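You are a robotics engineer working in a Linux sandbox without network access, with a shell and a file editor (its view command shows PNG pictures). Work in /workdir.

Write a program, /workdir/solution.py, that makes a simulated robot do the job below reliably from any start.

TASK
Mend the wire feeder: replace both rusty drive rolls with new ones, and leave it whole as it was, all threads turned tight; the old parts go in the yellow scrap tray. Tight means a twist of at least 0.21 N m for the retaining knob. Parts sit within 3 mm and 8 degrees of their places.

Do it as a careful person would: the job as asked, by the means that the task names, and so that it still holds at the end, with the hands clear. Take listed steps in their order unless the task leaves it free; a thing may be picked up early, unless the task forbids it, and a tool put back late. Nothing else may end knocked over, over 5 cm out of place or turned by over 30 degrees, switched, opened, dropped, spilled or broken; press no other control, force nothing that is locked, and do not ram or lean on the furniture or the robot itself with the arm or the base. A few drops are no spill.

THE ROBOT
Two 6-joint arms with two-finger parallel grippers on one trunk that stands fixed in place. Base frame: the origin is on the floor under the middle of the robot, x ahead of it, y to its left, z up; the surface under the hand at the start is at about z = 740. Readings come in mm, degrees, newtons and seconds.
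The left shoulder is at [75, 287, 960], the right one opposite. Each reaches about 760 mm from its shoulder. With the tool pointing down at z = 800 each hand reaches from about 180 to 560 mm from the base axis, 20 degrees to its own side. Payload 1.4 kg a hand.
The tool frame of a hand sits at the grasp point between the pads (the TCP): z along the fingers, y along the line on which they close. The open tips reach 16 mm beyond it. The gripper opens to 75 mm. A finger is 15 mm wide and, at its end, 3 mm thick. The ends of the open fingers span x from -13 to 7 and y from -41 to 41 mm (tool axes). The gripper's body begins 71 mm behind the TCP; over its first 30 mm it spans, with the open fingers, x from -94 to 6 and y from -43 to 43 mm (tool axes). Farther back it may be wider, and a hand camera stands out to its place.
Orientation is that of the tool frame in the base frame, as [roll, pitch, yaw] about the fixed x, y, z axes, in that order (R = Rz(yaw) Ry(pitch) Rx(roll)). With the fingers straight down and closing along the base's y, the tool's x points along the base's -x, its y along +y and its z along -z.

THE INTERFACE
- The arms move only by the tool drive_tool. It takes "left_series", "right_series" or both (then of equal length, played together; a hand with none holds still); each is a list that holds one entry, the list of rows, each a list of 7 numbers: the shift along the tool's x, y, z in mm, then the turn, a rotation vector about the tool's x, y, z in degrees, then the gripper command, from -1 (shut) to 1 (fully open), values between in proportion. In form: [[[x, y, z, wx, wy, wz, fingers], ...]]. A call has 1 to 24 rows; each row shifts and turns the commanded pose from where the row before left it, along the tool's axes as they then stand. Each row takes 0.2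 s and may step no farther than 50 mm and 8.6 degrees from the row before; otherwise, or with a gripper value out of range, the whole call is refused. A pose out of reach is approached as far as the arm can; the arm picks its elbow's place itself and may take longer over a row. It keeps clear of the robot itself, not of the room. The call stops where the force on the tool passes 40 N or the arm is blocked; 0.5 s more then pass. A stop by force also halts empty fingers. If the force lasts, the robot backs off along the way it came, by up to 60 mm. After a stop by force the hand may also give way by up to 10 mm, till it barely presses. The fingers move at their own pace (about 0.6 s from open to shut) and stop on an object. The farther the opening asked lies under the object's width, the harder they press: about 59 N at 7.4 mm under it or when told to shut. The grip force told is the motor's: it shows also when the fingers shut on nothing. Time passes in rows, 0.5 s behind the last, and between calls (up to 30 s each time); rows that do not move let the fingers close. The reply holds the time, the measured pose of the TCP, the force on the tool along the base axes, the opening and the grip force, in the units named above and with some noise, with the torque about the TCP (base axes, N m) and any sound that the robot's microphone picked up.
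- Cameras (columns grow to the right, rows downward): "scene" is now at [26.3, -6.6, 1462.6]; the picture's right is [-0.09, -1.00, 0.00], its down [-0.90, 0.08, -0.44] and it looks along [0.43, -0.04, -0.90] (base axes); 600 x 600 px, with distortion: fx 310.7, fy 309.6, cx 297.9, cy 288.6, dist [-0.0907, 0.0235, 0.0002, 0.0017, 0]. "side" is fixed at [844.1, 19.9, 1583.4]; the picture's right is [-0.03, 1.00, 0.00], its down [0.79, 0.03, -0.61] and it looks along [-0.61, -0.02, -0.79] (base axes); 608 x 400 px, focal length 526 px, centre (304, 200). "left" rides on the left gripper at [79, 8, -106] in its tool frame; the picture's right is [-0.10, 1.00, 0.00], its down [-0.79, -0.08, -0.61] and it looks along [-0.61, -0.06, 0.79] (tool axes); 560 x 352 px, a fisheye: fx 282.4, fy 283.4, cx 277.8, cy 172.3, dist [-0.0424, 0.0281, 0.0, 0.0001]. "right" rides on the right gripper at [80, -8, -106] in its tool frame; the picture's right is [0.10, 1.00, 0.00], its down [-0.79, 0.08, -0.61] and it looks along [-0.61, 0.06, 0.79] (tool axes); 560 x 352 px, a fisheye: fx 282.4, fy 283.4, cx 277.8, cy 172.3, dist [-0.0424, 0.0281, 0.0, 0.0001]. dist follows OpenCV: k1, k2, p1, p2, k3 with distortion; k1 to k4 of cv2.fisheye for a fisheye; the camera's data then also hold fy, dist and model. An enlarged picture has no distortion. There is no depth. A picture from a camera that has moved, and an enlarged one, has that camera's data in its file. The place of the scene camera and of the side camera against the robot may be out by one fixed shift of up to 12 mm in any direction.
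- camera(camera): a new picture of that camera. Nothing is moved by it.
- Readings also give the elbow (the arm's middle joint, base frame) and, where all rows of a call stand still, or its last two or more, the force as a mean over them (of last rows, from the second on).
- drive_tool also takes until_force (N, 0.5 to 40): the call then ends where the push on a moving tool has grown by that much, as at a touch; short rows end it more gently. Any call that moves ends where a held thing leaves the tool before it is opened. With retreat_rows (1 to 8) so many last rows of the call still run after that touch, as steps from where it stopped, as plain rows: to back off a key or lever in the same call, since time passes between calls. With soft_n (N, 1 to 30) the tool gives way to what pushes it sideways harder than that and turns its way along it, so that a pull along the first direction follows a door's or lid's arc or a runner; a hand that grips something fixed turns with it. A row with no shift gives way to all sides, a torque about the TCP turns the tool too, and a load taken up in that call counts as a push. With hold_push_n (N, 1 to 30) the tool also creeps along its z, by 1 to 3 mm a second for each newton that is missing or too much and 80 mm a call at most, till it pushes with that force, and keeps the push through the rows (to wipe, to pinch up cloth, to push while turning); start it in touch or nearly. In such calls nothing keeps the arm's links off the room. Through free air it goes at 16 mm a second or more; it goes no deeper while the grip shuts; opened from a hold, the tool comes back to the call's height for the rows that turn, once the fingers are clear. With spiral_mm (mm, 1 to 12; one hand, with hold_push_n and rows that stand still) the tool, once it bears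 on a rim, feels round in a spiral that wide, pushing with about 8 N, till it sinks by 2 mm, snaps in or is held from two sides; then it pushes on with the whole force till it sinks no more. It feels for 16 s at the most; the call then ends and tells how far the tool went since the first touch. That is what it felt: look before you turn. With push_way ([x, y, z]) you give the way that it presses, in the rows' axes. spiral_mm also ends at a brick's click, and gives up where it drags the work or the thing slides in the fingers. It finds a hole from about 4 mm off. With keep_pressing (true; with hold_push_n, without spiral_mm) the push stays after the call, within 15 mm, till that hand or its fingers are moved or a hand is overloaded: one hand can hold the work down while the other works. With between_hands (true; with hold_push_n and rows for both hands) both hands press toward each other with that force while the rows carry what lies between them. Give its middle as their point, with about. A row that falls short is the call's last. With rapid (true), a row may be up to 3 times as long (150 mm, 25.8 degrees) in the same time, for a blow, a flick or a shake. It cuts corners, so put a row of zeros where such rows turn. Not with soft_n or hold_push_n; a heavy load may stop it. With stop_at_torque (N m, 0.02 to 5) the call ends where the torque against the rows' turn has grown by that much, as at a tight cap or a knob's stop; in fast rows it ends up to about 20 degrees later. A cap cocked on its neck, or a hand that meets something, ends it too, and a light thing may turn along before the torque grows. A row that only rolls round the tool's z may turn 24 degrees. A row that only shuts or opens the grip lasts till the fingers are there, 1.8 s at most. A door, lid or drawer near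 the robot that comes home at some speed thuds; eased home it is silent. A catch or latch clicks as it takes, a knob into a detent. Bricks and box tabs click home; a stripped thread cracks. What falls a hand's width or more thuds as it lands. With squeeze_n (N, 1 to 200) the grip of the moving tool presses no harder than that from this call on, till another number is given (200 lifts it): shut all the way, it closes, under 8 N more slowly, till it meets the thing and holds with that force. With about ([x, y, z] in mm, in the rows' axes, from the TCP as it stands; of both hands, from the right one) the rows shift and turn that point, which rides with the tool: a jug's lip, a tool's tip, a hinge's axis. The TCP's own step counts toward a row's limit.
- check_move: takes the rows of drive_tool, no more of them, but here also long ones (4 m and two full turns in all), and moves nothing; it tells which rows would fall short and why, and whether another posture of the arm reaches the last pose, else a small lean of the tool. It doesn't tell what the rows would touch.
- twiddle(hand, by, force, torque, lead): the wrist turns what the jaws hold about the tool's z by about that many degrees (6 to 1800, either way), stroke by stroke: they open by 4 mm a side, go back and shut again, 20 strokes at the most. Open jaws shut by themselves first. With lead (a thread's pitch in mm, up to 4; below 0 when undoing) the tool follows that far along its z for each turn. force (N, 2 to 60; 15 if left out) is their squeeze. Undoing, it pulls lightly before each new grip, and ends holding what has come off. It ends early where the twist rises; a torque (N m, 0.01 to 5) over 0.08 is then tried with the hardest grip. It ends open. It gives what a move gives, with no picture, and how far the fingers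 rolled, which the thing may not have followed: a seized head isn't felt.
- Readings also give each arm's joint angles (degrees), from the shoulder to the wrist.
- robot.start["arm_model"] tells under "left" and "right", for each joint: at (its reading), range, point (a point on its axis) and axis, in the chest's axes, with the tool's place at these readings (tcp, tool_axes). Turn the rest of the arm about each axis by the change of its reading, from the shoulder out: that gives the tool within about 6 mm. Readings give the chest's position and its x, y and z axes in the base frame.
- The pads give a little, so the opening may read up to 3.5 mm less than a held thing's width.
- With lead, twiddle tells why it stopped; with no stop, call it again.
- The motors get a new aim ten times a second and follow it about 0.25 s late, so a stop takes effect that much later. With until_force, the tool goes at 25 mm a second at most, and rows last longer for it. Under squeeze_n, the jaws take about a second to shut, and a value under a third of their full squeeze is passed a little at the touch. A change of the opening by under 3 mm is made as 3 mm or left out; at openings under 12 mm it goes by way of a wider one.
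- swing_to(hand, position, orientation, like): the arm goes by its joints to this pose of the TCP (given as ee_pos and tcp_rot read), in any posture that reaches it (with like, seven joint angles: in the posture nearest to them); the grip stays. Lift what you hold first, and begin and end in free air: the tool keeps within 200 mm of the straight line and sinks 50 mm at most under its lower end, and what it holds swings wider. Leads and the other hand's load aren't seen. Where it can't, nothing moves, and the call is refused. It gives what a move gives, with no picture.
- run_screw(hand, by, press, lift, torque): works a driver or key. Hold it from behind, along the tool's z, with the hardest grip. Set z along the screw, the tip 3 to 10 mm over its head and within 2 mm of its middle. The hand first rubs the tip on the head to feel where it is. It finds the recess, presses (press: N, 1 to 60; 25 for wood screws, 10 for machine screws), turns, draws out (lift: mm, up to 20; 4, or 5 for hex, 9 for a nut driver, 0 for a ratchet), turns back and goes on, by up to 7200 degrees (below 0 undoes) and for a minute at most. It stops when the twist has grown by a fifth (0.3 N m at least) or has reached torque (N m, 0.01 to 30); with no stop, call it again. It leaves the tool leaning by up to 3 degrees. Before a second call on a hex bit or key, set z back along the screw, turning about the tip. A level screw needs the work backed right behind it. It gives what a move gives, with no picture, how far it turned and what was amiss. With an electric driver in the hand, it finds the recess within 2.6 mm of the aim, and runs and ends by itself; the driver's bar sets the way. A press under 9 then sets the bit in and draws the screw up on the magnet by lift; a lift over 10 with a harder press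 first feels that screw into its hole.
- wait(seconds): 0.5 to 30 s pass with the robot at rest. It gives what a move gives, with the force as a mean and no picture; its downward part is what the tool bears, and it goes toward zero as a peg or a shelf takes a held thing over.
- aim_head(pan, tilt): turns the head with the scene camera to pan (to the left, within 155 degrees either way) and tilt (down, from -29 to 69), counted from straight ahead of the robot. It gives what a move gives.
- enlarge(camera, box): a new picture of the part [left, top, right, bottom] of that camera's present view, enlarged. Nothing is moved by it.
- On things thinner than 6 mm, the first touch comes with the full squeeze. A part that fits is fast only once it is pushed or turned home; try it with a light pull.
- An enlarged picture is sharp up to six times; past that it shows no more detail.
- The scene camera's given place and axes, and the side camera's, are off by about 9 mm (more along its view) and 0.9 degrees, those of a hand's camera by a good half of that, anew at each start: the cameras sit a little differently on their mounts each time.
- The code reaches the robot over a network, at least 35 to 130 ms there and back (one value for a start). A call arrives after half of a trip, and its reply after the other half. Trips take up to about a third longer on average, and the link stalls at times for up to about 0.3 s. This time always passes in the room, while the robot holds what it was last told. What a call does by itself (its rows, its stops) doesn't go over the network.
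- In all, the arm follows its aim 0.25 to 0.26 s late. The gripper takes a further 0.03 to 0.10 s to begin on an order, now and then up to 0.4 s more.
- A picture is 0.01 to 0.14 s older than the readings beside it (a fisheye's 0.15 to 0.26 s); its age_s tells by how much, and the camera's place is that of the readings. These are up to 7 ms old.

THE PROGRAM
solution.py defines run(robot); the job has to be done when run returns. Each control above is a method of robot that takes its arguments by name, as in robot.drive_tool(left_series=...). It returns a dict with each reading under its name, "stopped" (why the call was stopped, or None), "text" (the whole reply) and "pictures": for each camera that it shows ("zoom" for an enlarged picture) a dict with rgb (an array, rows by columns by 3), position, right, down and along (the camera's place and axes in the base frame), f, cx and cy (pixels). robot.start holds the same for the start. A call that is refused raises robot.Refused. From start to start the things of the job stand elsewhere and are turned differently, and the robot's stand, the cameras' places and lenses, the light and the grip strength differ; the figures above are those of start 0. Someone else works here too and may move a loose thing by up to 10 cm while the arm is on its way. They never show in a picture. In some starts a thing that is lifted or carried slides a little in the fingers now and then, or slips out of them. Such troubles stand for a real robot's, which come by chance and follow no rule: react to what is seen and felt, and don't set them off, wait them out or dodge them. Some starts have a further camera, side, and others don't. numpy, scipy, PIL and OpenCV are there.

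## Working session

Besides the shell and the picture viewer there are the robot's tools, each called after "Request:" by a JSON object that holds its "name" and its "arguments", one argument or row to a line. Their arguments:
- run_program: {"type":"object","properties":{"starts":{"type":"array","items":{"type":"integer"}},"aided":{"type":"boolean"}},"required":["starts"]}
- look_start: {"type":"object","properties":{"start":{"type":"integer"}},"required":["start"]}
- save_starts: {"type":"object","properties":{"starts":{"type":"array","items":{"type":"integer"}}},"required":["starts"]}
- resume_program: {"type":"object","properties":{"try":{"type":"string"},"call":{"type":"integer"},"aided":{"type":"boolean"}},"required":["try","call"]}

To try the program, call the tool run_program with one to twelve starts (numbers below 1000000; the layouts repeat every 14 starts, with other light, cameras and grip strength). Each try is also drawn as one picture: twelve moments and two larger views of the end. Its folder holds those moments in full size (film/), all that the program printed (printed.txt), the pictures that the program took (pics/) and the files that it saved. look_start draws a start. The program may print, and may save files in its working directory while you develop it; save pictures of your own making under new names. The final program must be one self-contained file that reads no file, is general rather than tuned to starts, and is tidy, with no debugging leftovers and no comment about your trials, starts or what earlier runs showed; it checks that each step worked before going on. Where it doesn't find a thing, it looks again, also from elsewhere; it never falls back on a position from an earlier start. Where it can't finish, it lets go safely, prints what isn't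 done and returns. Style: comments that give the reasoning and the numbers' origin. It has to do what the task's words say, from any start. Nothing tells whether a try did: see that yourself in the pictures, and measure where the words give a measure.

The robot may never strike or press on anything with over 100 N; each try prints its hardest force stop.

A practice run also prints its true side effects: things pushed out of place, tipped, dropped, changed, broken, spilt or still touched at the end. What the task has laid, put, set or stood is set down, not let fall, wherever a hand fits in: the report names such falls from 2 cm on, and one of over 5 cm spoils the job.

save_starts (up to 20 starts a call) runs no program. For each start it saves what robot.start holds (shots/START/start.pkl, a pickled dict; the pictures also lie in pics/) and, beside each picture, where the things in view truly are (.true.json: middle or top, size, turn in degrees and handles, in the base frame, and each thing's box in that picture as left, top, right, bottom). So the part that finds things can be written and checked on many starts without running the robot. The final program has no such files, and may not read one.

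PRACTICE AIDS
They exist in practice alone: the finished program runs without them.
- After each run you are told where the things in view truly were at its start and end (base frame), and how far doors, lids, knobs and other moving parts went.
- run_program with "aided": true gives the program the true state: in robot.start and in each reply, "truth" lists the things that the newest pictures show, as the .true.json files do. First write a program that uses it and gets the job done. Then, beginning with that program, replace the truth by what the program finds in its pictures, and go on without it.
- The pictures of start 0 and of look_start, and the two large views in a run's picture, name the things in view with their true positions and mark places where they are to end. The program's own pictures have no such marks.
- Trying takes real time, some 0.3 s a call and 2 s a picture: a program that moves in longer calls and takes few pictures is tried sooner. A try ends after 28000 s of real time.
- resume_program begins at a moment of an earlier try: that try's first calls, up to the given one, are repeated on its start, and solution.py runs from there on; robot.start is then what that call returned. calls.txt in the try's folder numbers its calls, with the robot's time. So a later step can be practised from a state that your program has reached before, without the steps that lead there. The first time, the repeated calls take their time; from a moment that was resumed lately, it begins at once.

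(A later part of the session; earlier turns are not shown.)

View /workdir/runs/052_start251/film.png

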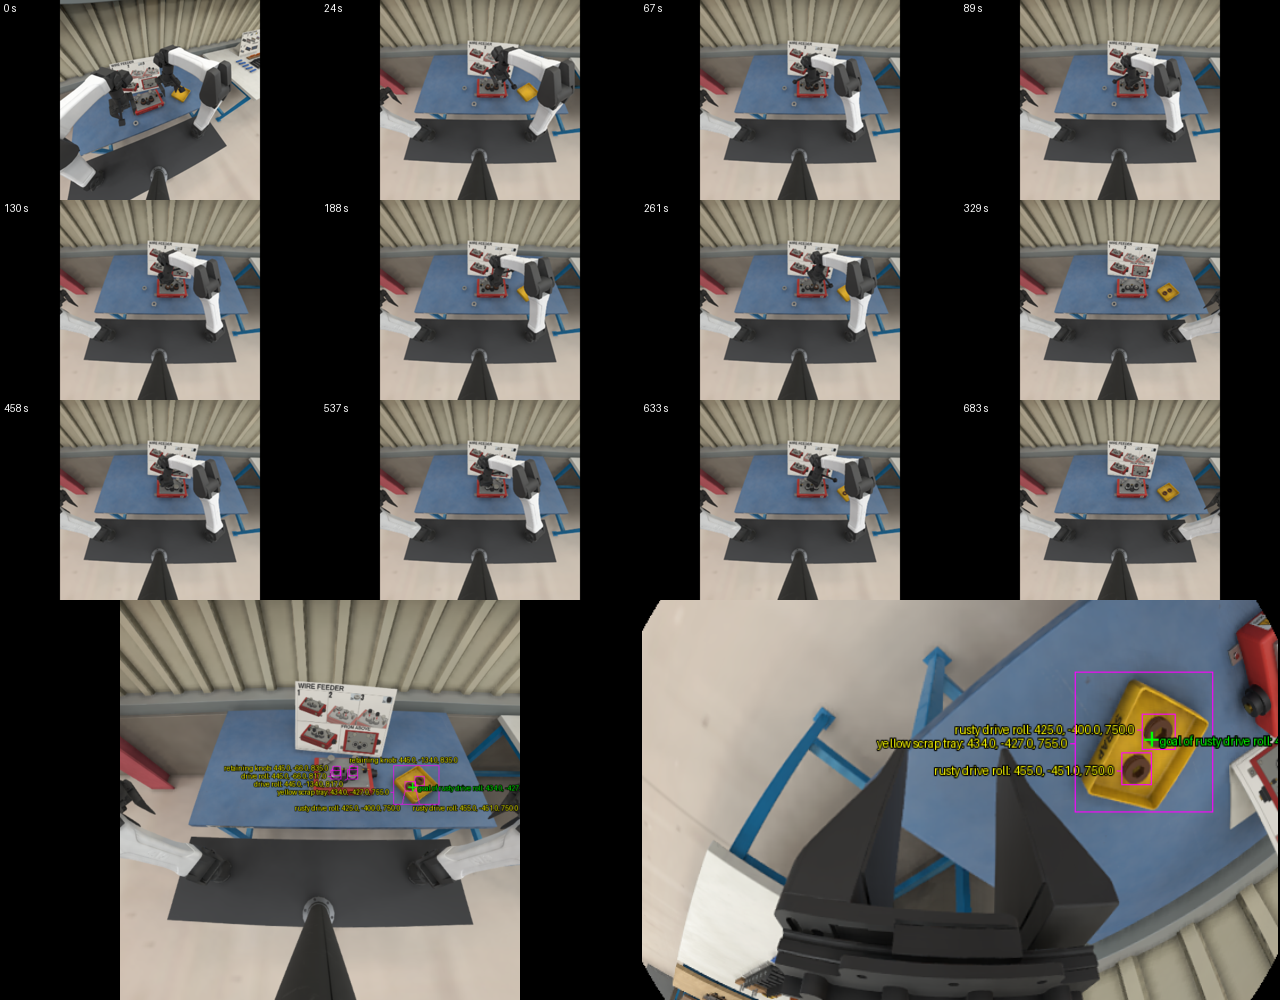

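View /workdir/runs/052_start248/film.png

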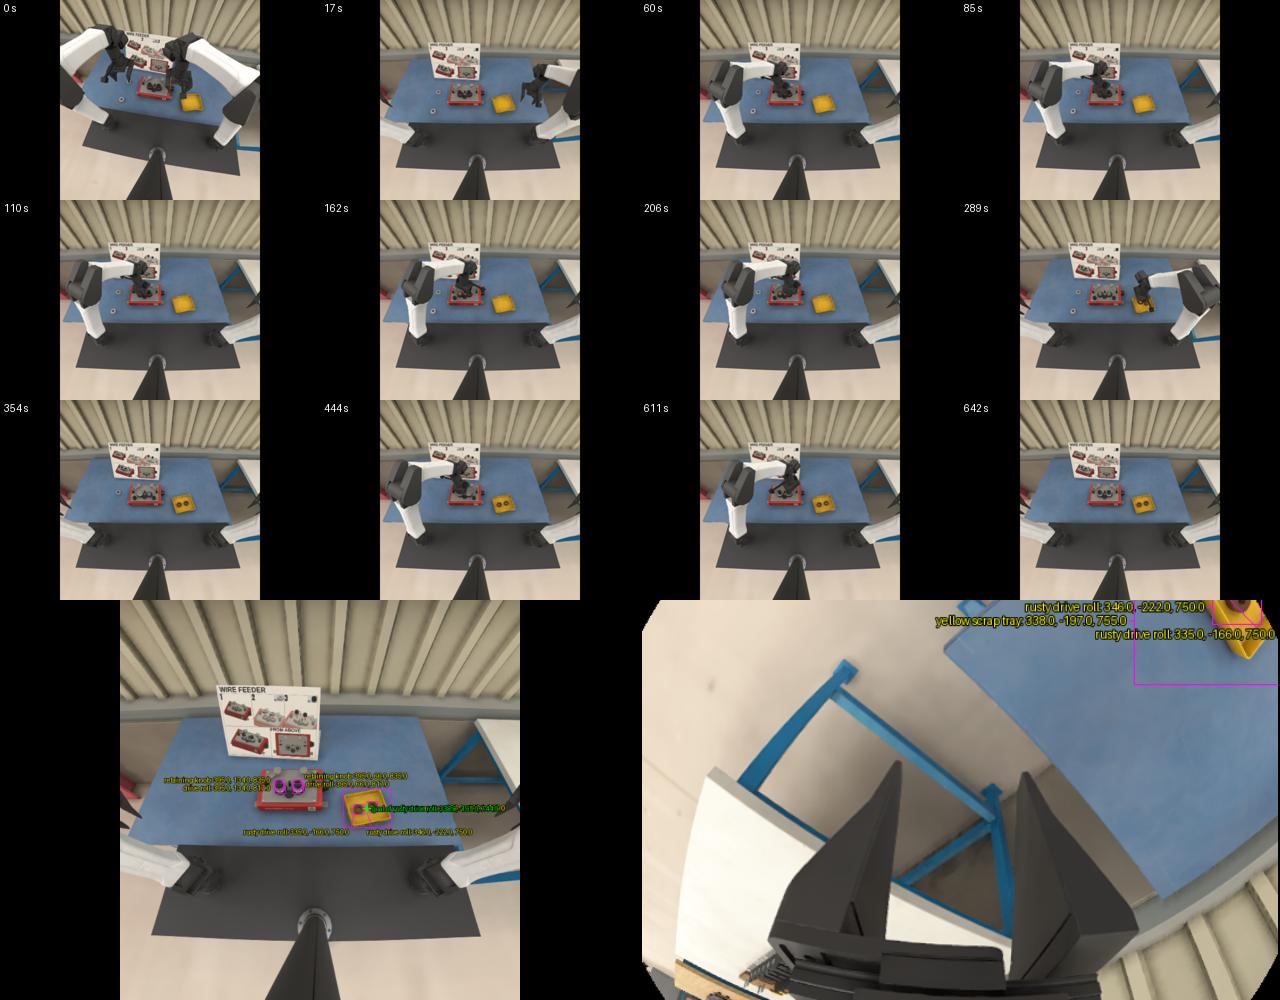

